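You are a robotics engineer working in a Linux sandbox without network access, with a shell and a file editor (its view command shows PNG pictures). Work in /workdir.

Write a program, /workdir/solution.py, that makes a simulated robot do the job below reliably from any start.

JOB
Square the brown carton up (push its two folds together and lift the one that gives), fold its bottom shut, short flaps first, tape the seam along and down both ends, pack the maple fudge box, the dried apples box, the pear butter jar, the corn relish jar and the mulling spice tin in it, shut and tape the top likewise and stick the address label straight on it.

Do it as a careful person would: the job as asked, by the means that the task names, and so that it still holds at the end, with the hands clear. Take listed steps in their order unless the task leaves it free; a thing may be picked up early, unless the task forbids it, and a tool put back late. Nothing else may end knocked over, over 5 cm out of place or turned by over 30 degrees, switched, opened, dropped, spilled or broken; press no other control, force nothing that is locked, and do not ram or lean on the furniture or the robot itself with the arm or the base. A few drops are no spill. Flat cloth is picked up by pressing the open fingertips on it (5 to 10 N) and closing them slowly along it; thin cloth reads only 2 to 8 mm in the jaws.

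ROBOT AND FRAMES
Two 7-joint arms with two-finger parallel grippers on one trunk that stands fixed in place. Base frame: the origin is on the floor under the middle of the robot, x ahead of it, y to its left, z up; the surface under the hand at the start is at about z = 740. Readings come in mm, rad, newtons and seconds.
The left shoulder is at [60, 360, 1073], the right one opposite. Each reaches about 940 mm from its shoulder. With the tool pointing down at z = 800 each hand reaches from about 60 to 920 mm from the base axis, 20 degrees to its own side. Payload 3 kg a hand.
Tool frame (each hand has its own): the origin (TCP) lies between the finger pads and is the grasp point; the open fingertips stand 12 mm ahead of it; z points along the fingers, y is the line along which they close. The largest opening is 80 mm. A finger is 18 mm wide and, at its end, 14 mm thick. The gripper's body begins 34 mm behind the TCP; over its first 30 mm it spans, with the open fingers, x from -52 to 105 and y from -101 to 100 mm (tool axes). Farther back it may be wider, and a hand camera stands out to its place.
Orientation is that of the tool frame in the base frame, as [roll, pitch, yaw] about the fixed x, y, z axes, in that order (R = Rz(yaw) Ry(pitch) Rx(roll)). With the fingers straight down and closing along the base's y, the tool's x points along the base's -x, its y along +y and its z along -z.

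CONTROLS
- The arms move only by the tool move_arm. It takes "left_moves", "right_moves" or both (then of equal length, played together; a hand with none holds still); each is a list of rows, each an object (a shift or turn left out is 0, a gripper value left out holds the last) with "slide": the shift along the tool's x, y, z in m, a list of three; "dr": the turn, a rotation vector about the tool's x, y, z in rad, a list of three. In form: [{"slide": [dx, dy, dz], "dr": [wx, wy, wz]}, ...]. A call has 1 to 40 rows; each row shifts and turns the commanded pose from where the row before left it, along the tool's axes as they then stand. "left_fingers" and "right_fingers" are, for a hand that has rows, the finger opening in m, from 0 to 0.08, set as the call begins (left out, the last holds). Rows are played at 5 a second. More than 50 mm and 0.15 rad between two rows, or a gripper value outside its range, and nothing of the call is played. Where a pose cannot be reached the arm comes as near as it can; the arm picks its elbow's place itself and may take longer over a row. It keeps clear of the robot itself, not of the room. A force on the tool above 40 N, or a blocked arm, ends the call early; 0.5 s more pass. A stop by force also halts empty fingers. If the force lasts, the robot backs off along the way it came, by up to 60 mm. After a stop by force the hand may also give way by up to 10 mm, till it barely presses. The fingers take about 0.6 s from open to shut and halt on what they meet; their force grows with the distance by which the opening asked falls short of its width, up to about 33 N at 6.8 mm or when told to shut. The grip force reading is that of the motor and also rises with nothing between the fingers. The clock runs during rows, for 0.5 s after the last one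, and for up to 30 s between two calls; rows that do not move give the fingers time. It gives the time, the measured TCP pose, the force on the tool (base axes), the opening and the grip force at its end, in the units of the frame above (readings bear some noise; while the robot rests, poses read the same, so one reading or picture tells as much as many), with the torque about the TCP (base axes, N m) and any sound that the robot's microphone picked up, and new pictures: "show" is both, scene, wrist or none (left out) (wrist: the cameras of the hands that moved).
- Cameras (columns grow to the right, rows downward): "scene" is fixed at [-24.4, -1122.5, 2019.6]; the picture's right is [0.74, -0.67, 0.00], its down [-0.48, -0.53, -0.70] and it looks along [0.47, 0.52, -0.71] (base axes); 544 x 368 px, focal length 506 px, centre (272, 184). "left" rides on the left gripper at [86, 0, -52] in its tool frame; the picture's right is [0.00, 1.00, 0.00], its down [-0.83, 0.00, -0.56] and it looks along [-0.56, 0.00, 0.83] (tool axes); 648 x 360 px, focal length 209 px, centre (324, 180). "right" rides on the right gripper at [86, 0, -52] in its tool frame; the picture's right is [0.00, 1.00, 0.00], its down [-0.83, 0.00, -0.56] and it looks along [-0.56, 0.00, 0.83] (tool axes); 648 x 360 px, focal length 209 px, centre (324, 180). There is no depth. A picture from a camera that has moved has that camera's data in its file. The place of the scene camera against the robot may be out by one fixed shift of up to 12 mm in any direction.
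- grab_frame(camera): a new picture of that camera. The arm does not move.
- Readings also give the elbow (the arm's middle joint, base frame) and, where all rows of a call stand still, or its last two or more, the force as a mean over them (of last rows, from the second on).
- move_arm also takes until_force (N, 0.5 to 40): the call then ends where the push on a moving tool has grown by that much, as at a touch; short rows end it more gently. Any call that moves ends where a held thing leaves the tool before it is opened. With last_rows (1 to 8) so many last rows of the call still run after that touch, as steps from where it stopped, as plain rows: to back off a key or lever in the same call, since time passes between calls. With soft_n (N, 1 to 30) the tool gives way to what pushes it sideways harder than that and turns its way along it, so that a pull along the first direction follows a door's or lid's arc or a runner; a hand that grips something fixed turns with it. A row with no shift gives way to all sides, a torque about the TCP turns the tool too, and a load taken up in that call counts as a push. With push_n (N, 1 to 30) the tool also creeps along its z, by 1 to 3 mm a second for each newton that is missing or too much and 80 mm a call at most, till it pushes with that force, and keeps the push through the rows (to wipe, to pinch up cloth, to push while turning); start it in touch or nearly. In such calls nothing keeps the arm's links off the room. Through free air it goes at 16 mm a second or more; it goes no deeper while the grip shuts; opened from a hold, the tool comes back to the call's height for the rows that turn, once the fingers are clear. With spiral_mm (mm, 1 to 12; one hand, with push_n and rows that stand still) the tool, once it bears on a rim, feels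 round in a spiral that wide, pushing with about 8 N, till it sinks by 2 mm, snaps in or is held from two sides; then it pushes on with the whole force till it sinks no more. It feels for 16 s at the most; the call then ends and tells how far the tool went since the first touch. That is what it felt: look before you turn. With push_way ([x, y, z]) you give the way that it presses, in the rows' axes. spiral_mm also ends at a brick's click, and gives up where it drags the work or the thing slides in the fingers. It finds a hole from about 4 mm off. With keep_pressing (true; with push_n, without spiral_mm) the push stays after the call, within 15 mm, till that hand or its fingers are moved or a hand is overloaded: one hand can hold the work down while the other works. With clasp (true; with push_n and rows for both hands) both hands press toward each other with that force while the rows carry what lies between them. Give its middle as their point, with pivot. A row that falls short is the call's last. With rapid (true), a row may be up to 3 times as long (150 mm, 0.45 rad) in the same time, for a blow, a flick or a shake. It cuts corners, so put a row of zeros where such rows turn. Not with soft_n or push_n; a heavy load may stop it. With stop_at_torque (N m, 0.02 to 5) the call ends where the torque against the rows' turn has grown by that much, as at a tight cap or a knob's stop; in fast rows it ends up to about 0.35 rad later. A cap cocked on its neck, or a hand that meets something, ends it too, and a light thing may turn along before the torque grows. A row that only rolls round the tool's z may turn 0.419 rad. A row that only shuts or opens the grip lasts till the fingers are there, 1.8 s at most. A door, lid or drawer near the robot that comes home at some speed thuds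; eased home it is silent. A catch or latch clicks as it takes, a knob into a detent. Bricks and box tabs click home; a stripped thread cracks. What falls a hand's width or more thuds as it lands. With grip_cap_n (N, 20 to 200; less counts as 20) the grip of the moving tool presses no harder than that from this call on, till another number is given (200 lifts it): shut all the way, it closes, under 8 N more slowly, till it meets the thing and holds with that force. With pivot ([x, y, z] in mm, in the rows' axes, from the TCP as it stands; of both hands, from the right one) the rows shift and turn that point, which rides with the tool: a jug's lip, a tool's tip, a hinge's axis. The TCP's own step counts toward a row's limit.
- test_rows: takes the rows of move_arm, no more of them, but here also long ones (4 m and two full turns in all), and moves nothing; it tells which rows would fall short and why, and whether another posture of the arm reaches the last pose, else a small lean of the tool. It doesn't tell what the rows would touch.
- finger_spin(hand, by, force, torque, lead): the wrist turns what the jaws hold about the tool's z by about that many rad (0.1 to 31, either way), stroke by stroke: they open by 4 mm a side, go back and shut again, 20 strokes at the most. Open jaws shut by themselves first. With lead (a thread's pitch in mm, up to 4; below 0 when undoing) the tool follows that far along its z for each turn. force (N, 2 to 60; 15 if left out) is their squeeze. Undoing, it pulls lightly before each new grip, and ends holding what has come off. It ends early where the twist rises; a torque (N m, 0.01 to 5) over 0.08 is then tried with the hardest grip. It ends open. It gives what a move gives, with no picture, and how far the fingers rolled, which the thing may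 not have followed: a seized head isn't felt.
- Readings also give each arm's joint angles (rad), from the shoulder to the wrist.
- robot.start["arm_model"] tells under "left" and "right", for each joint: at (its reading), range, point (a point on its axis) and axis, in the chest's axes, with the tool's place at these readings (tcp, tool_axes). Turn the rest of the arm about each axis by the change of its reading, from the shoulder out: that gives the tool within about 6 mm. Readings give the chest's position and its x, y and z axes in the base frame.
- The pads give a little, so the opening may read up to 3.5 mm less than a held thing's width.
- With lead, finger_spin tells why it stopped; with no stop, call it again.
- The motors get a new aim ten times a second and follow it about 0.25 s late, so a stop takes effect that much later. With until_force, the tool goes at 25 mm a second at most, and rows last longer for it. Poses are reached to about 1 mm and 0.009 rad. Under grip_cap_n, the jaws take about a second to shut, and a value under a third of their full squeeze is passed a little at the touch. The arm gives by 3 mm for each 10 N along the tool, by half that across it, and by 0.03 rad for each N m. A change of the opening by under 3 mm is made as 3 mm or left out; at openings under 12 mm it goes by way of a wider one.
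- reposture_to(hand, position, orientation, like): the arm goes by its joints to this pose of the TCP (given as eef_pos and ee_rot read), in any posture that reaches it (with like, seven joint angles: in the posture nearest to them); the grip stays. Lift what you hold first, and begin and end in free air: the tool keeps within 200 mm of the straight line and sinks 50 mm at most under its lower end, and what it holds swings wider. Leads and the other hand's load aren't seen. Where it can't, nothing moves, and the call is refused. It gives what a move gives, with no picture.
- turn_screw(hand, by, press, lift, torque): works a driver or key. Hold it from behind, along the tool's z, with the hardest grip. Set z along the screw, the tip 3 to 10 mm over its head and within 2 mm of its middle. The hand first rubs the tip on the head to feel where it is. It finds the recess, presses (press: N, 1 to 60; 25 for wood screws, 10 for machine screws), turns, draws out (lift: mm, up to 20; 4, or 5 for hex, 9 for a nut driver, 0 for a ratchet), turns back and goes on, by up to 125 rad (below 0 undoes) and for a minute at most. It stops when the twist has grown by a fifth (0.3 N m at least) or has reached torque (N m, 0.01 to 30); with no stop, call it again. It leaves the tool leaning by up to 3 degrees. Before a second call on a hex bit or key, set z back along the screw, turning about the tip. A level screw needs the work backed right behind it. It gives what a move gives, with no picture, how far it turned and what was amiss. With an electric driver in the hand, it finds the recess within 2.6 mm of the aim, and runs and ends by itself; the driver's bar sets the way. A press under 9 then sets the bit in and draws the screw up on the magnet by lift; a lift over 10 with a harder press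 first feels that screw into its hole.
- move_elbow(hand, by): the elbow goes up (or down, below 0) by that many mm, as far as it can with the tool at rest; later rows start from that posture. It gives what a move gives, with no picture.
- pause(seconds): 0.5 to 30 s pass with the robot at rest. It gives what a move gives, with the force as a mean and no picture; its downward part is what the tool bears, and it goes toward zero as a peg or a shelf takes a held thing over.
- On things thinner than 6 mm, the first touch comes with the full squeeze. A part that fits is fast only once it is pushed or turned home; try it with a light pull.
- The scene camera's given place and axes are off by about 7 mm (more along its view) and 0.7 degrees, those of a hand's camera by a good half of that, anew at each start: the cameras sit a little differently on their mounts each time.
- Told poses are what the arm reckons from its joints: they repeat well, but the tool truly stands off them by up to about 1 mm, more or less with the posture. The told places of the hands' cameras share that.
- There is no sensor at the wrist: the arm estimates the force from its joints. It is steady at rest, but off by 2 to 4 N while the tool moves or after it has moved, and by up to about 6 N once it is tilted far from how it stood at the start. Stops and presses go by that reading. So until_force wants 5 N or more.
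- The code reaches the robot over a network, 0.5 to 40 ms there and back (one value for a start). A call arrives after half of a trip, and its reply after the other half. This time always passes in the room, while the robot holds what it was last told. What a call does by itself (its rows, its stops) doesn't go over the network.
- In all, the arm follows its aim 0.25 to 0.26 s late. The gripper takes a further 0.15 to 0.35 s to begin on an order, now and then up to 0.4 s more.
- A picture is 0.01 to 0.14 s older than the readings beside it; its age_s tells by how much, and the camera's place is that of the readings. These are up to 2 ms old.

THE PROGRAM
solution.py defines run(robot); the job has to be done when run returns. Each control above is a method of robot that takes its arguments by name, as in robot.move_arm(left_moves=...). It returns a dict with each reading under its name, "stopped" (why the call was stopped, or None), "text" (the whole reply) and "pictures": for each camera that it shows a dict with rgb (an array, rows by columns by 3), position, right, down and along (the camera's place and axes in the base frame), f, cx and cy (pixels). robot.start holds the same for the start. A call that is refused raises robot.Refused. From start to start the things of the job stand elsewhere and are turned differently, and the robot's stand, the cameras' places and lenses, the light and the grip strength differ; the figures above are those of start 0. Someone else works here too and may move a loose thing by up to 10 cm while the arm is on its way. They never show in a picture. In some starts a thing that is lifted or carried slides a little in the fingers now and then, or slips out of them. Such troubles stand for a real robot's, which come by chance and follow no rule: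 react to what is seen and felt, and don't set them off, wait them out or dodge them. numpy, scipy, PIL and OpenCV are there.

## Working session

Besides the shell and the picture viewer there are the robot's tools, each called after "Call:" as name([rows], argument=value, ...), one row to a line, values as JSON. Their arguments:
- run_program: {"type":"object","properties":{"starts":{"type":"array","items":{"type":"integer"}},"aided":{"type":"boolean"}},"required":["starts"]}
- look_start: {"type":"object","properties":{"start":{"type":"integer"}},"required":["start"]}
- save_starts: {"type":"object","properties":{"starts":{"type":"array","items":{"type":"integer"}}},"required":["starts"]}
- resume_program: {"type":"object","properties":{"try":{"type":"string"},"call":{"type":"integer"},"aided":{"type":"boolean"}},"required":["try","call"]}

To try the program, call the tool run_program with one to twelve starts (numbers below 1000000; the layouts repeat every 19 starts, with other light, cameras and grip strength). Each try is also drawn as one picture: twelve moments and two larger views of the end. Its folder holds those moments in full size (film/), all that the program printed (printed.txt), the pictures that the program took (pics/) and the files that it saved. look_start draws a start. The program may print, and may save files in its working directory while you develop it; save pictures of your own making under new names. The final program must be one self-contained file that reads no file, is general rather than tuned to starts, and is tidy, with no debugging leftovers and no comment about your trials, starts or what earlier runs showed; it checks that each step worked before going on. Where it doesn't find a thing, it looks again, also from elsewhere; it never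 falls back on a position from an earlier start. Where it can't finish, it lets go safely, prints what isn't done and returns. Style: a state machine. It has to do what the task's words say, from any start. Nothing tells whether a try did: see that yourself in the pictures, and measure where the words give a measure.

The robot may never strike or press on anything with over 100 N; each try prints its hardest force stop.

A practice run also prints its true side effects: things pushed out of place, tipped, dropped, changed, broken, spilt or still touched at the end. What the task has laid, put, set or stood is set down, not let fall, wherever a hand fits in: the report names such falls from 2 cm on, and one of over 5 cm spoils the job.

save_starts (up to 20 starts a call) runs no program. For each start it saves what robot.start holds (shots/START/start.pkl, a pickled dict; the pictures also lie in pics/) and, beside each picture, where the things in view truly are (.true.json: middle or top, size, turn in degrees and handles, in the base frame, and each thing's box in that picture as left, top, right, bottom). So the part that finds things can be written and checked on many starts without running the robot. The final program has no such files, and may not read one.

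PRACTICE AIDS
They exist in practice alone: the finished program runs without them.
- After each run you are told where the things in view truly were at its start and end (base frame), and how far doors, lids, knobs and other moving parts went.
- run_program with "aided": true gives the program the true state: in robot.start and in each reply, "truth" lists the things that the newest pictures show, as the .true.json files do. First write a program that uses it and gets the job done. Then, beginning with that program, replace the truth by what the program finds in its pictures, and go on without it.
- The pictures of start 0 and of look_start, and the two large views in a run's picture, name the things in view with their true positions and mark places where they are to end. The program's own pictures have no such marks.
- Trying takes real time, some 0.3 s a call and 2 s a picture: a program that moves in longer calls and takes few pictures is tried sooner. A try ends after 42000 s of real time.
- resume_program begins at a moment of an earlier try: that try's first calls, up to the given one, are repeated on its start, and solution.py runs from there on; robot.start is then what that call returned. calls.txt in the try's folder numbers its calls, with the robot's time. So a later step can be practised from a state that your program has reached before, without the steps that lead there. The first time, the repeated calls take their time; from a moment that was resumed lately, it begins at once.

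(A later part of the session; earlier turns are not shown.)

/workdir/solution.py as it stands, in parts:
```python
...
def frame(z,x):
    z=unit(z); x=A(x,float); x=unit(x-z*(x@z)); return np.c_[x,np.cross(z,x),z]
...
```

View /workdir/v/a.png

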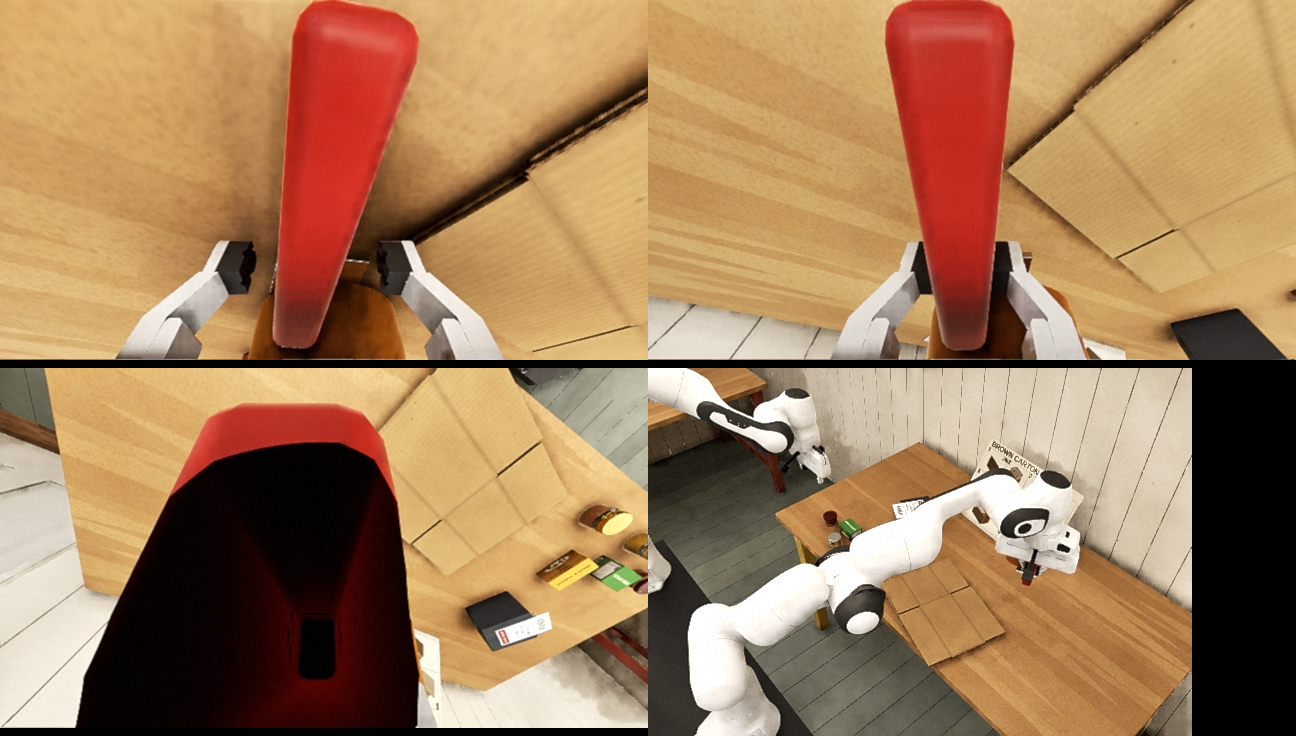

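View /workdir/runs/004_start0/film.png

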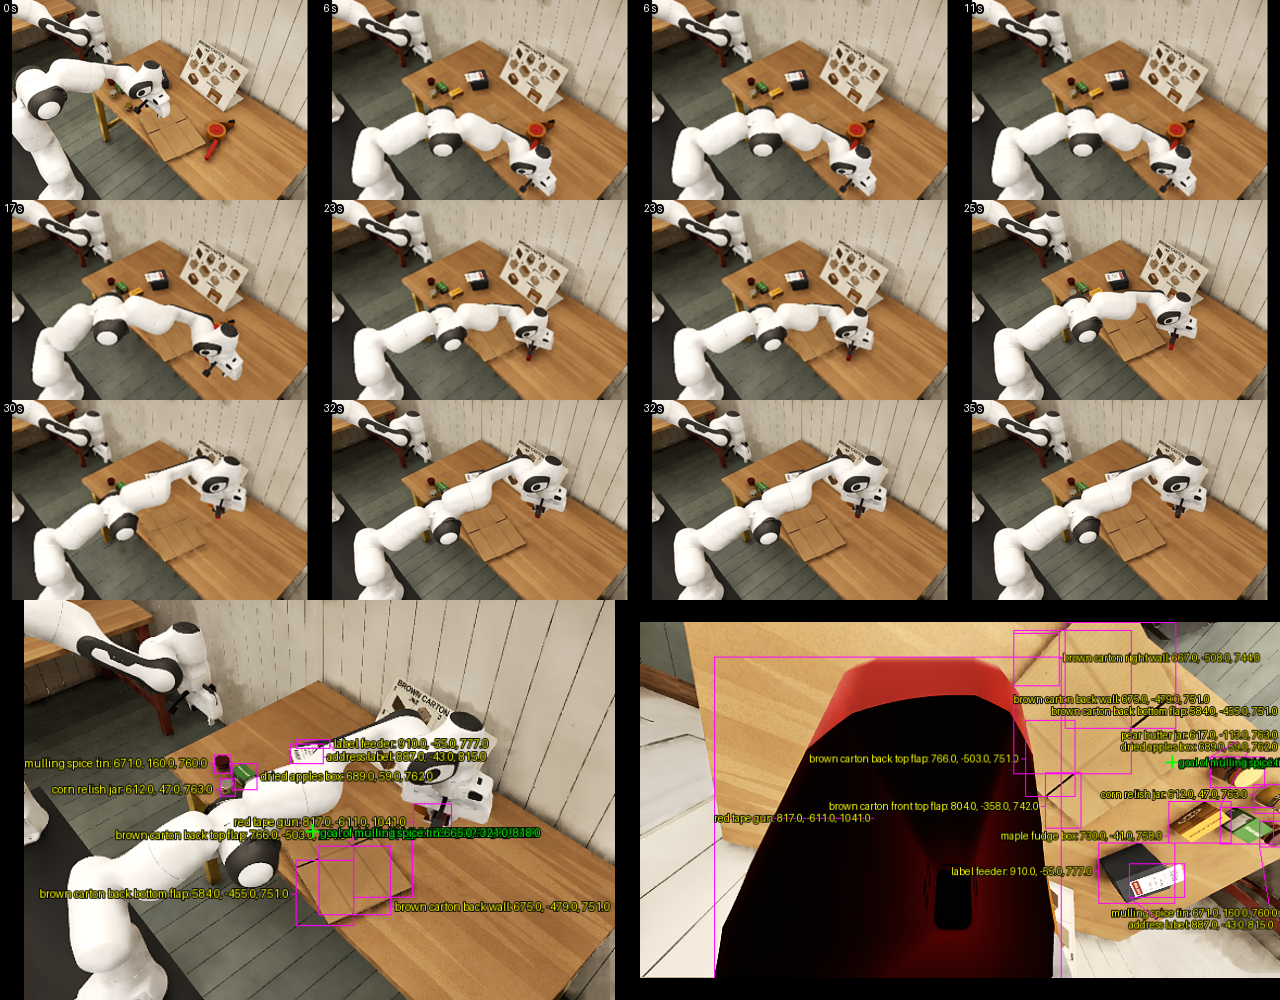

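```bash
cd /workdir; cat > dev.py <<'EOF'
import numpy as np, json, pickle, cv2, glob, os
from PIL import Image
A=np.array
def loadpic(path):
    d=json.load(open(path[:-4]+'.json'))
    for k in ('position','right','down','along'): d[k]=A(d[k],float)
    d['rgb']=A(Image.open(path).convert('RGB')); return d
def proj(c,P):
    d=A(P,float)-c['position']; z=d@c['along']
    return np.stack([c['cx']+c['f']*(d@c['right'])/z, c['cy']+c['f']*(d@c['down'])/z],-1)
def ray(c,u,v): return c['along']+(u-c['cx'])/c['f']*c['right']+(v-c['cy'])/c['f']*c['down']
def onz(c,u,v,z):
    r=ray(c,u,v); return c['position']+r*(z-c['position'][2])/r[2]
def topdown(c,z,x0,x1,y0,y1,res):
    """picture with x up and y to the left"""
    xs=np.arange(x1,x0,-res); ys=np.arange(y1,y0,-res)
    X,Y=np.meshgrid(xs,ys,indexing='ij'); P=np.stack([X,Y,np.full_like(X,z,dtype=float)],-1)
    uv=proj(c,P).astype(np.float32)-0.5
    ok=((P-c['position'])@c['along'])>1
    im=cv2.remap(c['rgb'],uv[...,0],uv[...,1],cv2.INTER_CUBIC); im[~ok]=0
    return im
def grid(im,x1,y1,res,step=100):
    im=im.copy()
    for x in range(-2000,2000,step):
        r=int((x1-x)/res)
        if 0<=r<im.shape[0]: cv2.line(im,(0,r),(im.shape[1],r),(0,255,255),1); cv2.putText(im,str(x),(2,r-2),0,0.4,(0,0,255),1)
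        c=int((y1-x)/res)
        if 0<=c<im.shape[1]: cv2.line(im,(c,0),(c,im.shape[0]),(0,255,255),1); cv2.putText(im,str(x),(c+2,12),0,0.4,(0,0,255),1)
    return im
def truth0(i):
    d={}
    for c in ['scene','right','left']:
        for t in json.load(open(f'shots/{i}/pics/000_{c}.true.json'))['things']: d[t['name']]=t
    return d
EOF
python3 -c "
from dev import *
rows=[]
for i in (0,8,11,17):
    r=[]
    for c in ('left','right'):
        p=loadpic(f'shots/{i}/pics/000_{c}.png'); r.append(grid(topdown(p,740,450,1300,-1100,700,2.2),1300,700,2.2))
    rows.append(np.hstack(r))
Image.fromarray(np.vstack(rows)).save('v/a.png')
for i in range(19):
    d=truth0(i); print(i,*[(n.split()[0][:4]+n.split()[-1][:3],[int(v) for v in t['centre'][:2]],int(t['yaw'])) for n,t in d.items() if n in('brown carton','red tape gun','address label')], [[int(v) for v in t['centre'][:2]] for n,t in d.items() if n.split()[-1] in('box','jar','tin')])
"
```

```text
0 ('browcar', [713, -334], -105) ('addrlab', [887, -43], -117) [[730, -41], [689, 59], [617, -113], [612, 47], [671, 160]]
1 ('browcar', [731, -300], -75) ('addrlab', [850, 19], -72) [[741, 8], [610, -7], [603, -142], [789, -105], [711, -102]]
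2 ('browcar', [706, -224], -88) ('addrlab', [838, -44], -98) [[692, -47], [848, 91], [586, -48], [714, 74], [798, 224]]
3 ('browcar', [725, -246], -86) ('addrlab', [829, 26], -91) [[872, -95], [691, 217], [672, -63], [656, 50], [740, 108]]
4 ('browcar', [749, -267], -91) ('addrlab', [887, 30], -86) [[731, -48], [715, 56], [607, -17], [582, 199], [631, 106]]
5 ('browcar', [785, -216], -87) ('addrlab', [880, 5], -110) [[577, 129], [767, 192], [686, -45], [750, 61], [676, 140]]
6 ('browcar', [719, -239], -113) ('addrlab', [809, 72], -91) [[774, -40], [716, 221], [659, -42], [635, 53], [722, 48]]
7 ('browcar', [758, -255], -84) ('addrlab', [835, 30], -90) [[615, -12], [661, 214], [694, 93], [594, -111], [829, -97]]
8 ('browcar', [672, -370], -81) ('addrlab', [861, -50], -81) [[706, -142], [745, -26], [604, -150], [607, -72], [659, 67]]
9 ('browcar', [727, -182], -106) ('addrlab', [881, 99], -112) [[707, 4], [704, 121], [726, 271], [620, 98], [610, 195]]
10 ('browcar', [678, -311], -74) ('addrlab', [862, 28], -76) [[877, -136], [755, 33], [680, -19], [700, -102], [712, 119]]
11 ('browcar', [791, -364], -105) ('addrlab', [845, -66], -88) [[693, -76], [749, 75], [602, -281], [581, -89], [651, 78]]
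12 ('browcar', [712, -207], -82) ('addrlab', [860, 97], -60) [[730, 4], [736, 147], [646, 13], [887, -32], [593, 145]]
13 ('browcar', [743, -163], -98) ('addrlab', [894, 60], -60) [[773, 66], [728, 201], [656, -2], [678, 300], [674, 88]]
14 ('browcar', [706, -227], -79) ('addrlab', [842, -8], -89) [[736, -46], [758, 135], [633, -54], [665, 90], [759, 239]]
15 ('browcar', [700, -202], -105) ('addrlab', [833, 78], -91) [[879, -28], [697, 152], [778, -34], [718, 60], [582, 203]]
16 ('browcar', [714, -249], -85) ('addrlab', [868, 23], -123) [[731, -59], [721, 143], [638, -46], [648, 56], [742, 244]]
17 ('browcar', [726, -178], -98) ('addrlab', [885, 80], -90) [[774, 85], [811, 252], [875, -26], [679, 27], [652, 203]]
18 ('browcar', [669, -227], -74) ('addrlab', [845, 4], -105) [[606, -9], [826, 224], [737, 107], [703, -8], [705, 229]]
```

View /workdir/v/a.png

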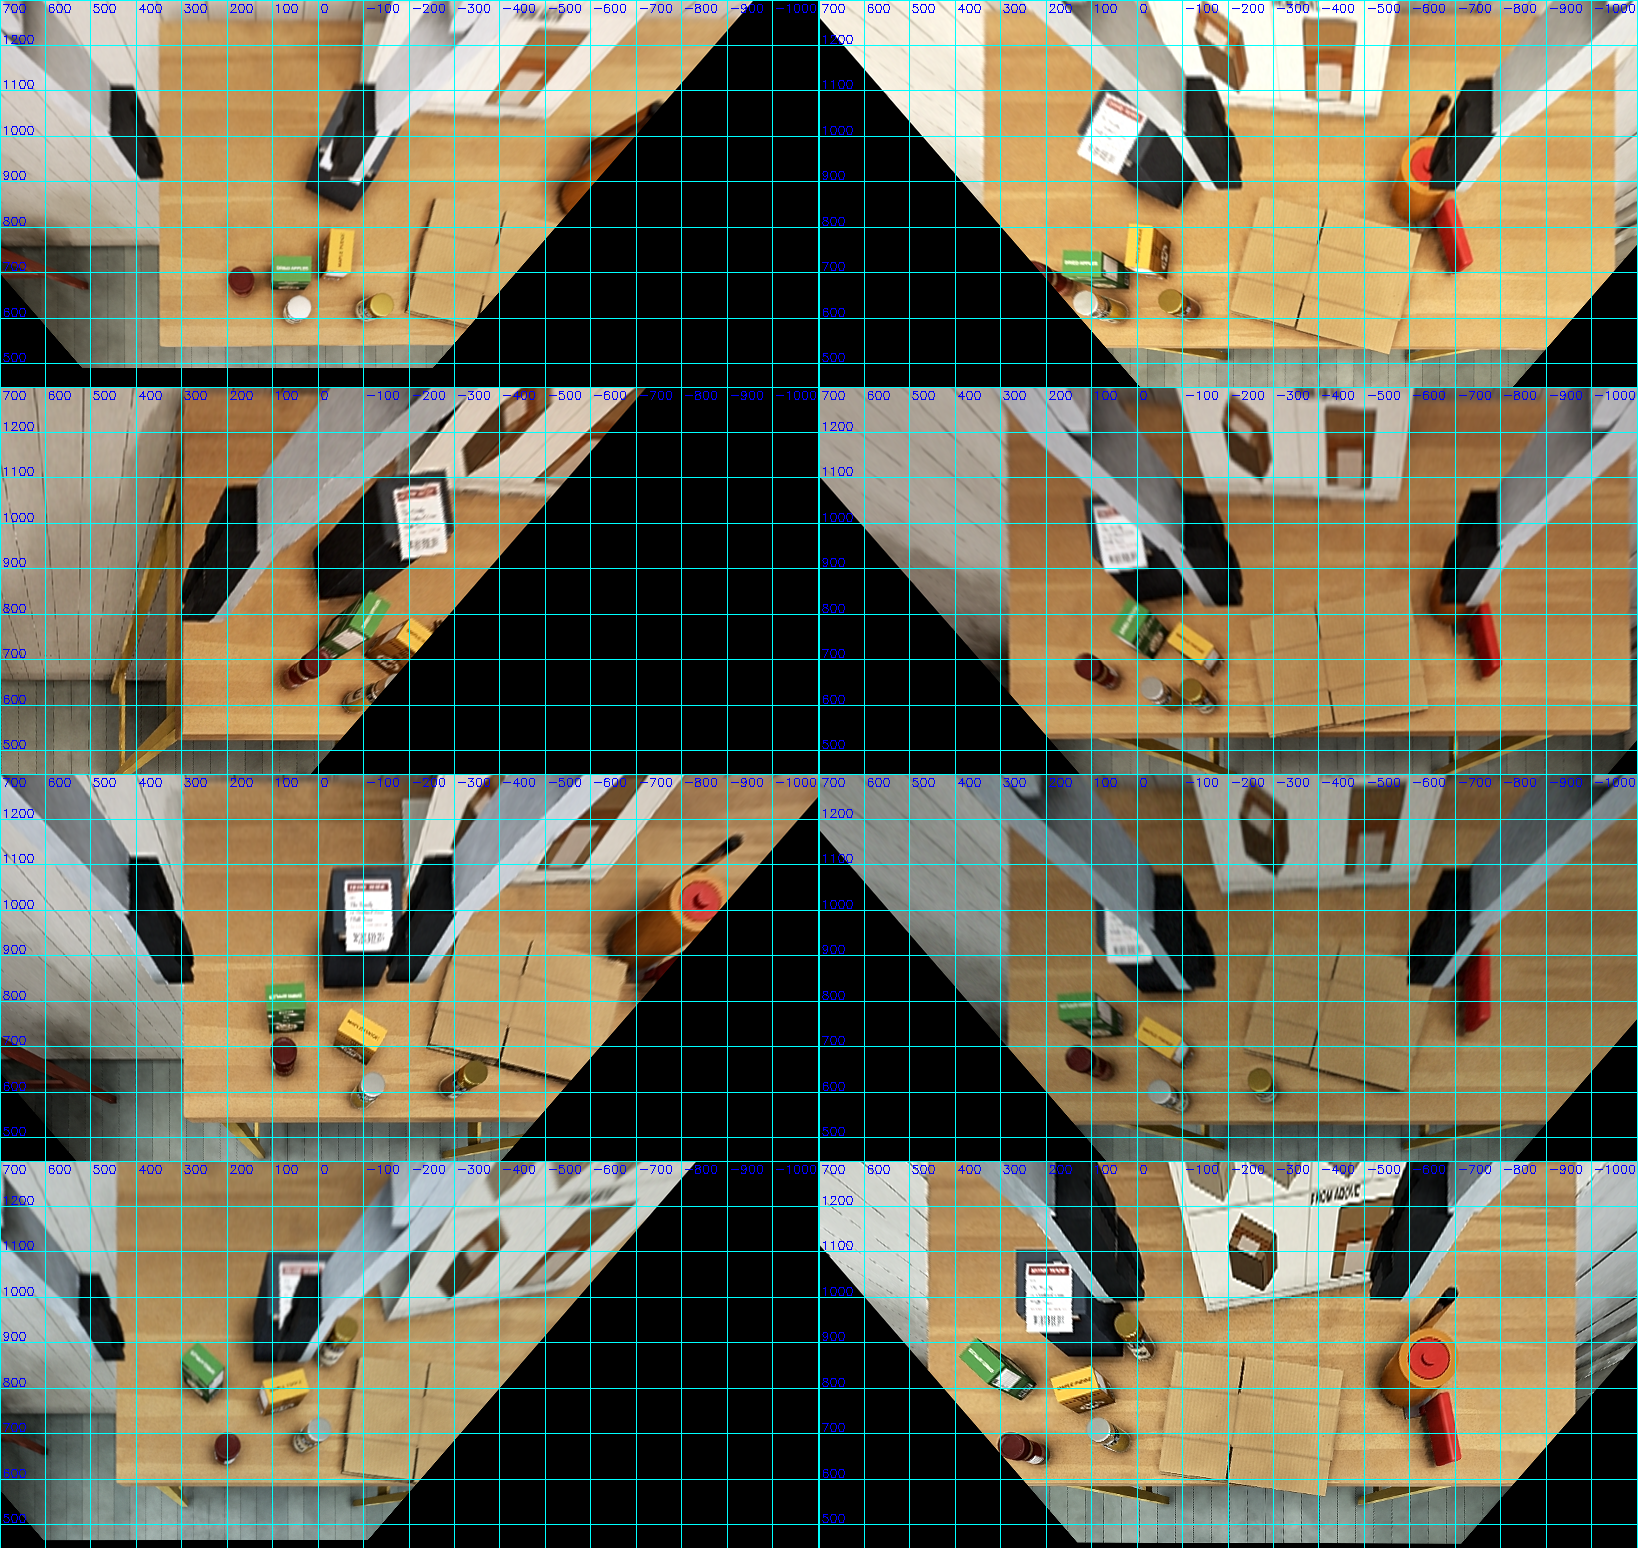

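```bash
mkdir -p /workdir/src; cd /workdir; cat > src/10_geom.py <<'EOF'
import math

import cv2
import numpy as np
from scipy import ndimage, optimize
from scipy.spatial.transform import Rotation

LEFT, RIGHT = "left", "right"
HANDS = (LEFT, RIGHT)
EX, EY, EZ = np.eye(3)


# ---------------------------------------------------------------- geometry

def vec(*values):
    return np.array(values, float)


def unit(v):
    v = np.asarray(v, float)
    return v / np.linalg.norm(v)


def turn(axis, degrees):
    """Rotation matrix about an axis."""
    return Rotation.from_rotvec(unit(axis) * math.radians(degrees)).as_matrix()


def heading(degrees):
    """Level unit vector at this yaw."""
    return vec(math.cos(math.radians(degrees)), math.sin(math.radians(degrees)), 0)


def yaw_of(v):
    return math.degrees(math.atan2(v[1], v[0]))


def wrap(degrees, period=360.0):
    return (degrees + period / 2) % period - period / 2


def axes(z, x=None, y=None):
    """Tool axes from the fingers' direction and a hint for x or y."""
    z = unit(z)
    if x is None:
        x = np.cross(y, z)
    x = np.asarray(x, float)
    x = unit(x - z * (x @ z))
    return np.column_stack([x, np.cross(z, x), z])


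def down(yaw=0.0):
    """Fingers straight down, the camera looking toward this yaw."""
    return axes(-EZ, -heading(yaw))


class Pose:
    """A rigid frame: origin p in mm and axes R."""

    def __init__(self, p=(0, 0, 0), R=np.eye(3)):
        self.p = np.array(p, float)
        self.R = np.array(R, float)

    def __matmul__(self, other):
        if isinstance(other, Pose):
            return Pose(self.p + self.R @ other.p, self.R @ other.R)
        return np.asarray(other, float) @ self.R.T + self.p

    def inv(self):
        return Pose(-self.R.T @ self.p, self.R.T)

    def at(self, *point):
        return self @ vec(*point)

    def moved(self, shift):
        return Pose(self.p + shift, self.R)

    def ahead(self, mm):
        return self.moved(self.R[:, 2] * mm)

    def raised(self, z):
        return Pose((self.p[0], self.p[1], z), self.R)

    def swung(self, centre, axis, degrees):
        R = turn(axis, degrees)
        return Pose(centre + R @ (self.p - centre), R @ self.R)

    def gap(self, other):
        """Distance in mm and angle in degrees to another pose."""
        angle = Rotation.from_matrix(self.R.T @ other.R).magnitude()
        return float(np.linalg.norm(self.p - other.p)), math.degrees(angle)

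    def toward(self, other, share):
        rotvec = Rotation.from_matrix(self.R.T @ other.R).as_rotvec()
        R = self.R @ Rotation.from_rotvec(rotvec * share).as_matrix()
        return Pose(self.p + (other.p - self.p) * share, R)

    @property
    def yaw(self):
        return yaw_of(self.R[:, 0])


def level(x, y, z, yaw):
    return Pose((x, y, z), turn(EZ, yaw))


class Chain:
    """Kinematics of one arm, from the model that the robot gives."""

    def __init__(self, model, chest):
        self.rest = np.array(model["at"])
        self.low, self.high = np.array(model["range"]).T
        self.points = chest @ np.array(model["point"])
        self.axes = np.array([unit(chest.R @ a) for a in model["axis"]])
        tool = Rotation.from_matrix(np.array(model["tool_axes"]).T).as_matrix()
        self.tool = chest @ Pose(model["tcp"], tool)

    def forward(self, q):
        """Tool pose, joint points and joint axes at these angles."""
        turns = Rotation.from_rotvec(self.axes * (q - self.rest)[:, None]).as_matrix()
        R, p = np.eye(3), np.zeros(3)
        points, joint_axes = np.empty((7, 3)), np.empty((7, 3))
        for i in range(7):
            points[i], joint_axes[i] = R @ self.points[i] + p, R @ self.axes[i]
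            R = R @ turns[i]
            p = points[i] - R @ self.points[i]
        return Pose(p, R) @ self.tool, points, joint_axes

    def solve(self, goal, q, margin=0.06, rounds=40):
        """Joint angles near q that reach the goal, or None."""
        q = np.array(q, float)
        low, high = self.low + margin, self.high - margin
        high[3], low[3] = self.high[3] - margin, 0.55
        for _ in range(rounds):
            tool, points, joint_axes = self.forward(q)
            twist = Rotation.from_matrix(goal.R @ tool.R.T).as_rotvec()
            error = np.r_[(goal.p - tool.p) / 300, twist]
            if np.abs(error).max() < 2e-3:
                return q
            J = np.vstack([np.cross(joint_axes, tool.p - points).T / 300, joint_axes.T])
            for _ in range(2):
                step = J.T @ np.linalg.solve(J @ J.T + 2e-3 * np.eye(6), error)
                J = J * ~(((q <= low) & (step < 0)) | ((q >= high) & (step > 0)))
            q = np.clip(q + step * min(1, 0.4 / max(np.abs(step).max(), 1e-9)), low, high)
        return None
EOF
cat > src/20_motion.py <<'EOF'


# ---------------------------------------------------------------- motion

class Trouble(Exception):
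    """A step did not work and the job cannot go on as planned."""


class Body:
    """The robot's two arms, moved along poses given in the base frame."""

    def __init__(self, robot):
        self.robot = robot
        self.state = robot.start
        self.aim = {hand: self.pose(hand) for hand in HANDS}
        model = robot.start.get("arm_model") or ARM_MODEL
        chest = Pose(robot.start["chest position"])
        self.chain = {hand: Chain(model[hand], chest) for hand in HANDS}

    def pose(self, hand):
        R = Rotation.from_euler("xyz", self.state[hand + "_ee_rot"]).as_matrix()
        return Pose(self.state[hand + "_eef_pos"], R)

    def force(self, hand):
        return np.array(self.state[hand + "_contact_force"])

    def width(self, hand):
        return self.state[hand + "_width"]

    def joints(self, hand):
        return np.array(self.state[hand + "_joint angles"])

    def play(self, tracks, fingers=None, **options):
        """Plays one pose per row for each hand; tells whether all rows ran."""
        count = len(next(iter(tracks.values())))
        for first in range(0, count, 40):
            call = dict(options)
            for hand, poses in tracks.items():
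                rows, last = [], self.aim[hand]
                for pose in poses[first:first + 40]:
                    step = last.inv() @ pose
                    rows.append({"slide": (step.p / 1000).tolist(),
                                 "dr": Rotation.from_matrix(step.R).as_rotvec().tolist()})
                    last = pose
                call[hand + "_moves"] = rows
                self.aim[hand] = last
                if fingers and hand in fingers and first == 0:
                    call[hand + "_fingers"] = fingers[hand] / 1000
            self.state = self.robot.move_arm(**call)
            short = "short" in self.state["text"]
            log_call(self, tracks)
            if self.state["stopped"] or short:
                for hand in tracks:
                    self.aim[hand] = self.pose(hand)
                return False
        return True

    def follow(self, paths, step=30.0, swing=6.0, **options):
        """Moves hands through equally many waypoints, at most step mm a row."""
        tracks = {hand: [] for hand in paths}
        last = {hand: self.aim[hand] for hand in paths}
        for waypoints in zip(*paths.values()):
            gaps = [last[hand].gap(pose) for hand, pose in zip(paths, waypoints)]
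            rows = max(1, *(math.ceil(max(mm / step, deg / swing) - 1e-6) for mm, deg in gaps))
            for hand, pose in zip(paths, waypoints):
                tracks[hand] += [last[hand].toward(pose, (i + 1) / rows) for i in range(rows)]
                last[hand] = pose
        return self.play(tracks, **options)

    def go(self, hand, *poses, opening=None, **options):
        fingers = None if opening is None else {hand: opening}
        return self.follow({hand: poses}, fingers=fingers, **options)

    def grip(self, hand, opening, rows=3, **options):
        self.play({hand: [self.aim[hand]] * rows}, {hand: opening}, **options)
        return self.width(hand)

    def picture(self, camera):
        reply = self.robot.grab_frame(camera=camera)
        log_picture(self, reply, camera)
        return reply["pictures"][camera]
EOF
python3 - <<'EOF'
import pickle
s=pickle.load(open('/workdir/shots/0/start.pkl','rb'))
open('/workdir/src/dbg.py','w').write('''

# ---------------------------------------------------------------- debugging
ARM_MODEL = %r
np.set_printoptions(precision=1, suppress=True, linewidth=200)
TRUTH = {}
NCALL = [0]
def log_call(b, tracks):
    s = b.state; NCALL[0] += 1
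    out = "  #%%d t=%%.0f" %% (NCALL[0], s["time_s"])
    for h in tracks:
        e = b.pose(h).p - b.aim[h].p
        out += " %%s%%s e%%s/%%.1f F%%s w%%.1f" %% (h[0].upper(), np.round(b.pose(h).p).astype(int), e, b.pose(h).gap(b.aim[h])[1], b.force(h), b.width(h))
    known = ("time_s", "left_", "right_", "chest", "left joints", "right joints")
    extra = [l for l in s["text"].split("\\n") if not l.startswith(known)]
    print(out, " | ".join(extra)[:260])
    for t in s.get("truth", []): TRUTH[t["name"]] = t
def log_picture(b, reply, camera):
    NCALL[0] += 1
    print("  #%%d picture %%s" %% (NCALL[0], camera))
    for t in reply.get("truth", []): TRUTH[t["name"]] = t
    b.seen = {t["name"]: t for t in reply.get("truth", [])}
def tell(b, tag, cam="scene"):
    if cam: b.picture(cam)
    c = TRUTH.get("brown carton", {})
    print(tag, "carton", c.get("centre"), c.get("yaw"), c.get("tilt"), {"".join(w[0] for w in n.split()[2:]) if "back" not in n else "k" + "".join(w[0] for w in n.split()[3:]): t["now"] for n, t in b.seen.items() if "now" in t})
''' % (s['arm_model'],))
EOF
cat > mk.sh <<'EOF'
#!/bin/bash
# mk.sh experiment.py : solution.py = library + debugging + experiment
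cd /workdir; cat src/[0-9]*.py src/dbg.py "$@" > solution.py; python3 -c "import ast;ast.parse(open('solution.py').read())"
EOF
chmod +x mk.sh
cat > off.py <<'EOF'
import glob,pickle
for f in sorted(glob.glob('/workdir/src/[0-9]*.py'))+['/workdir/src/dbg.py']: exec(compile(open(f).read(),f,'exec'))
S0=pickle.load(open('/workdir/shots/0/start.pkl','rb'))
CH={h:Chain(S0['arm_model'][h],Pose(S0['chest position'])) for h in HANDS}
Q0={h:np.array(S0[h+'_joint angles']) for h in HANDS}
def reach(h,pose,tries=4):
    rng=np.random.default_rng(0)
    for k in range(tries):
        q=CH[h].solve(pose,Q0[h]+(rng.normal(size=7)*0.7 if k else 0),rounds=60)
        if q is not None: return q
EOF
python3 - <<'EOF'
exec(open('/workdir/off.py').read())
import time
t=time.time()
print(CH['right'].forward(np.array([-0.559, 0.937, -0.131, 1.459, 0.154, 0.754, -0.747]))[0].p)
for tilt in (0,15,30,45):
  for z in (755,850,950):
    out=[]
    for y in (200,100,0,-100,-200,-300):
        best=0
        for x in range(500,1000,20):
            a=yaw_of(vec(x-60,y-360,0)); R=turn(np.cross(heading(a),EZ),tilt)@down(a)
            if CH['left'].solve(Pose((x,y,z),R),Q0['left'],rounds=60) is not None: best=x
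        out.append(best)
    print(tilt,z,out)
print(time.time()-t)
EOF
```

```text
[ 620.7 -800.7  763.7]
0 755 [840, 800, 760, 700, 620, 500]
0 850 [840, 820, 780, 720, 640, 520]
0 950 [840, 800, 760, 700, 620, 500]
15 755 [880, 860, 820, 760, 680, 580]
15 850 [900, 860, 820, 780, 700, 600]
15 950 [900, 860, 820, 780, 700, 600]
30 755 [920, 880, 840, 800, 720, 620]
30 850 [920, 900, 860, 820, 740, 660]
30 950 [940, 920, 880, 820, 760, 660]
45 755 [920, 900, 860, 820, 740, 640]
45 850 [960, 920, 900, 840, 780, 680]
45 950 [960, 940, 900, 860, 780, 700]
8.067425012588501
```

```bash
cd /workdir; cat > e1.py <<'EOF'
CAMR=np.column_stack([[0,1,0],unit([-.827,0,-.563]),unit([-.563,0,.827])])
def lookat(cam,target,dn):
    al=unit(vec(*target)-cam); dn=vec(*dn); dn=unit(dn-al*(dn@al)); rt=np.cross(dn,al)
    R=np.column_stack([rt,dn,al])@CAMR.T
    return Pose(vec(*cam)-R@vec(86,0,-52),R)
def run(robot):
    b=Body(robot)
    b.go(RIGHT,Pose((520,-350,1100),down(0)))
    b.go(RIGHT,lookat((520,-200,1080),(520,100,1080),(0,0,1)))
    b.go(LEFT,Pose((520,60,1040),down(0)),opening=0)
    b.picture(RIGHT)
    b.go(LEFT,Pose((520,60,1040),down(-90)),opening=0)
    b.picture(RIGHT)
    b.grip(LEFT,80)
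    b.picture(RIGHT)
    b.go(LEFT,Pose((520,60,1040),down(0)),Pose((520,60,1040),down(90)),opening=0)
    b.picture(RIGHT)
    b.go(LEFT,Pose((520,-20,1075),down(0)),opening=0)
    b.picture(RIGHT)
    b.go(LEFT,Pose((520,-60,1075),down(-90)),opening=0)
    b.picture(RIGHT)
EOF
./mk.sh e1.py
```

```text
(no output)
```

Call:
run_program(starts=[17])

```text
start 17: the program ran to its end; ended at 27 s after 14 calls; force stops 1, the hardest at 46 N; side effects: none; picture: runs/005_start17/film.png
truly, at the start (base frame, mm): brown carton middle [726.0, -178.0, 742.0], turned -98.0 degrees; maple fudge box middle [774.0, 85.0, 758.0], turned -73.0 degrees; brown carton inside top [677.0, -171.0, 818.0], turned -98.0 degrees; dried apples box middle [811.0, 252.0, 762.0], turned 46.0 degrees; pear butter jar middle [875.0, -26.0, 763.0], turned -108.0 degrees; corn relish jar middle [679.0, 27.0, 763.0], turned -169.0 degrees; mulling spice tin middle [652.0, 203.0, 760.0], turned 61.0 degrees; address label middle [885.0, 80.0, 815.0], turned -90.0 degrees; brown carton back bottom flap middle [612.0, -314.0, 751.0], turned to 0.0 degrees (shut 90.0, open 0.0); brown carton right bottom flap middle [612.0, -344.0, 744.0], turned to -0.0 degrees (shut 90.0, open 0.0); brown carton back wall middle [705.0, -327.0, 751.0], turned to 178.0 degrees (shut 90.0, open 0.0); brown carton right wall middle [701.0, -357.0, 744.0], turned to 2.0 degrees (shut 90.0, open 0.0); brown carton front bottom flap middle [633.0, -165.0, 742.0], turned to 0.0 degrees (shut 90.0, open 0.0); brown carton left bottom flap middle [641.0, -136.0, 748.0], turned to 0.0 degrees (shut 90.0, open 0.0); brown carton left wall middle [730.0, -149.0, 748.0], turned to 2.0 degrees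 (shut 90.0, open 0.0); brown carton back top flap middle [798.0, -340.0, 751.0], turned to 0.0 degrees (shut 90.0, open 0.0)
truly, at the end (base frame, mm): brown carton middle [726.0, -178.0, 742.0], turned -98.0 degrees; maple fudge box middle [774.0, 85.0, 758.0], turned -73.0 degrees; brown carton inside top [677.0, -171.0, 818.0], turned -98.0 degrees; dried apples box middle [811.0, 252.0, 762.0], turned 46.0 degrees; pear butter jar middle [875.0, -26.0, 763.0], turned -108.0 degrees; corn relish jar middle [679.0, 27.0, 763.0], turned -169.0 degrees; mulling spice tin middle [652.0, 203.0, 760.0], turned 61.0 degrees; address label middle [885.0, 80.0, 815.0], turned -90.0 degrees; brown carton left bottom flap middle [641.0, -136.0, 748.0], turned to 0.0 degrees (shut 90.0, open 0.0); brown carton front bottom flap middle [633.0, -165.0, 742.0], turned to 0.0 degrees (shut 90.0, open 0.0); brown carton left wall middle [730.0, -149.0, 748.0], turned to 2.0 degrees (shut 90.0, open 0.0); brown carton back bottom flap middle [612.0, -314.0, 751.0], turned to 0.0 degrees (shut 90.0, open 0.0)
truly, parts that move: brown carton back bottom flap turns from 90 (shut) to 0 (open) degrees: 0 at the start, 0 to 0 on the way, 0 at the end; brown carton right bottom flap turns from 90 (shut) to 0 (open) degrees: -0 at the start, -0 to -0 on the way, -0 at the end; brown carton back wall turns from 90 (shut) to 0 (open) degrees: 178 at the start, 178 to 178 on the way, 178 at the end; brown carton right wall turns from 90 (shut) to 0 (open) degrees: 2 at the start, 2 to 2 on the way, 2 at the end; brown carton front bottom flap turns from 90 (shut) to 0 (open) degrees: 0 at the start, 0 to 0 on the way, 0 at the end; brown carton left bottom flap turns from 90 (shut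) to 0 (open) degrees: 0 at the start, 0 to 0 on the way, 0 at the end; brown carton left wall turns from 90 (shut) to 0 (open) degrees: 2 at the start, 2 to 2 on the way, 2 at the end; brown carton back top flap turns from 90 (shut) to 0 (open) degrees: 0 at the start, 0 to 0 on the way, 0 at the end
  #1 t=1 R[ 520 -350 1100] e[ 0.   0.4 -0.3]/0.1 F[ 0.4 -0.1  0.7] w79.9 
  #2 t=6 R[ 520 -109 1122] e[-0.1 -0.1  0.2]/0.4 F[-2.7  2.3  2.1] w79.9 
  #3 t=7 L[ 520   60 1039] e[-0.2  0.2 -0.8]/0.4 F[0.8 0.7 1. ] w0.0 
  #4 picture right
  #5 t=11 L[ 520   60 1040] e[-0.2  0.1  0.1]/0.4 F[0.4 1.1 0.8] w0.0 
  #6 picture right
  #7 t=13 L[ 520   60 1040] e[0.  0.1 0.1]/0.3 F[0.4 1.4 0.6] w79.5 
  #8 picture right
  #9 t=22 L[ 520   60 1040] e[ 0.1  0.2 -0.5]/0.3 F[0.6 0.7 1.2] w0.0 
  #10 picture right
  #11 t=25 L[ 520  -18 1073] e[ 0.2  1.6 -1.6]/0.5 F[ 1.3  4.3 -1.8] w0.0 
  #12 picture right
  #13 t=27 L[ 532  -29 1074] e[11.6 30.6 -0.8]/61.3 F[ 0.4  2.2 -0.5] w0.0 stops so far: 1, the hardest at 46 N | stopped in row 8 (right hand): the force on the tool passed its limit at 46 N (the readings are from after the stop) (hand on the other arm); the commanded pose is now the measured one
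  #14 picture right
```

```bash
cd /workdir; P=runs/005_start17/pics; ls $P/*.png; python3 - <<'EOF'
from dev import *
fs=sorted(glob.glob('runs/005_start17/pics/*_right.png'))[1:]
tcp=[(520,60,1040)]*4+[(520,-18,1073)]
out=[]
for f,t in zip(fs,tcp):
    c=loadpic(f); res=0.6
    a=np.arange(-160,160,res); h=np.arange(230,-30,-res)
    Aa,H=np.meshgrid(a,h); P=np.stack([t[0]+Aa,np.full_like(Aa,t[1]),t[2]+H],-1)
    uv=proj(c,P).astype(np.float32)-.5
    im=cv2.remap(c['rgb'],uv[...,0],uv[...,1],cv2.INTER_CUBIC)
    for k in range(-150,160,50):
        cv2.line(im,(int((k+160)/res),0),(int((k+160)/res),999),(0,255,255),1); cv2.putText(im,str(k),(int((k+160)/res),12),0,.4,(255,0,0))
    for k in range(0,230,50):
        cv2.line(im,(0,int((230-k)/res)),(999,int((230-k)/res)),(0,255,255),1); cv2.putText(im,str(k),(0,int((230-k)/res)),0,.4,(255,0,0))
    out.append(im)
out.append(out[0]*0)
Image.fromarray(np.vstack([np.hstack(out[:3]),np.hstack(out[3:])])).save('v/a.png')
EOF
```

```text
runs/005_start17/pics/000_left.png
runs/005_start17/pics/000_right.png
runs/005_start17/pics/000_scene.png
runs/005_start17/pics/005_right.png
runs/005_start17/pics/008_right.png
runs/005_start17/pics/010_right.png
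runs/005_start17/pics/013_right.png
runs/005_start17/pics/015_right.png
runs/005_start17/pics/018_right.png
```

View /workdir/v/a.png

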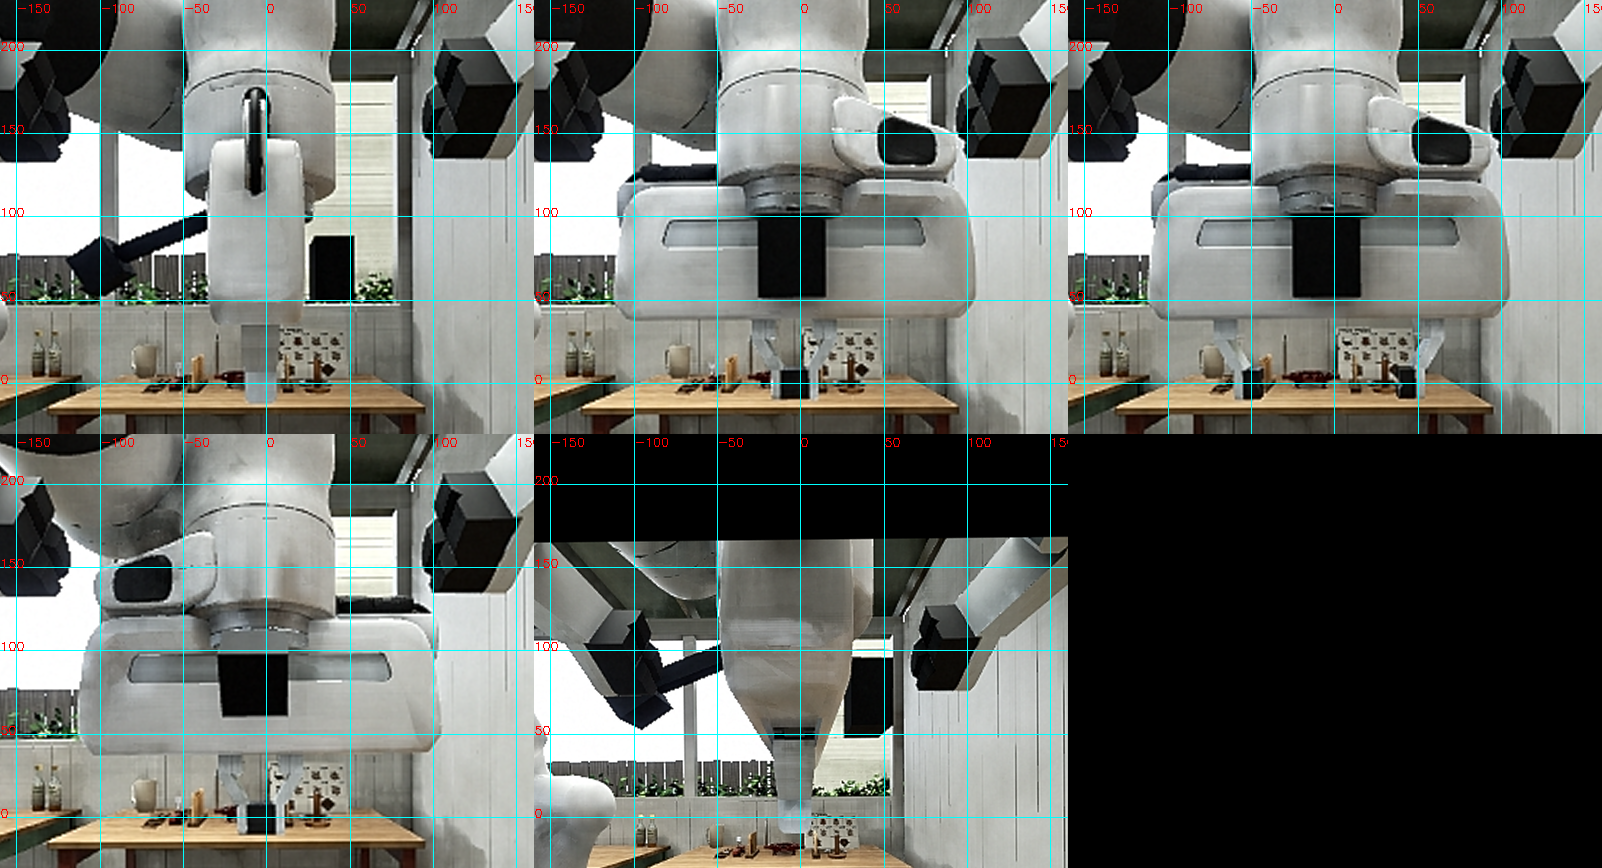

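```bash
cd /workdir; cat > ex.py <<'EOF'

def tp(name):
    t=TRUTH[name]; return level(*t['centre'],t['yaw'])
def tilted(yaw,tilt):
    """camera looks toward yaw, fingers tilted toward yaw by tilt"""
    return turn(np.cross(heading(yaw),EZ),tilt)@down(yaw)
def shift_item(b,h,name,to,yaw=None):
    it=tp(name); y=wrap(it.yaw,180) if 'box' in name else -20
    g=Pose(it.p+vec(0,0,5),down(y))
    b.go(h,g.raised(900),g,opening=80); b.grip(h,0,grip_cap_n=20)
    t=Pose((*to,g.p[2]+1),down(0))
    b.go(h,g.raised(880),t.raised(880),t); b.grip(h,80,grip_cap_n=200); b.go(h,t.raised(900))
def start(robot):
    b=Body(robot)
    for t in robot.start.get('truth',[]): TRUTH[t['name']]=t
    return b
EOF
cat > e1.py <<'EOF'
def run(robot):
    b=start(robot)
    shift_item(b,LEFT,'corn relish jar',(640,390))
    shift_item(b,LEFT,'maple fudge box',(740,390))
    C=tp('brown carton'); C.p[2]=740
    a=C.yaw   # local x points right
    Rl=tilted(a,30+0)
    # left: camera low side -> camera looks toward the carton, fingers tilt toward the carton
    el=62
    Rl=turn(np.cross(heading(a),EZ),90-el)@down(a)
    tipl=C.at(-108,0,1.5)
    def from_edge(point,R,sx): return Pose(point-R@vec(sx*9,0,12),R)
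    L=from_edge(tipl+C.R[:,0]*-14,Rl,1)
    Rr=down(a+180)
    def right_at(th,extra=0):
        corner=C.at(105+152*math.cos(math.radians(th)),0,5+152*math.sin(math.radians(th)))
        R=turn(np.cross(EZ,heading(a+180)),min(th*0.45,30))@Rr
        return Pose(corner-C.R[:,0]*extra-R@vec(-9,0,3.5+min(th,10)*0.3),R)
    b.follow({LEFT:[L.raised(900),L.moved(-C.R[:,0]*10),L],RIGHT:[right_at(2,-15).raised(900),right_at(2,-15).raised(800),right_at(2,-15)]},fingers={LEFT:60,RIGHT:60})
    tell(b,'ready')
    b.go(RIGHT,right_at(2,10),step=2,until_force=6)
    tell(b,'touch')
    for ths in ((4,6,8,10),(15,20,25,30),(35,40,45,50),(55,60,65,70),(75,80)):
        b.go(RIGHT,*[right_at(t,2) for t in ths],step=6)
        tell(b,str(ths[-1]))
    b.go(RIGHT,*[right_at(t,2) for t in range(75,35,-5)],step=6)
    tell(b,'back')
    b.go(RIGHT,b.aim[RIGHT].moved(C.R[:,0]*60),step=6)
    tell(b,'free')
    robot.pause(seconds=10)
    tell(b,'free')
EOF
./mk.sh ex.py e1.py
```

```text
(no output)
```

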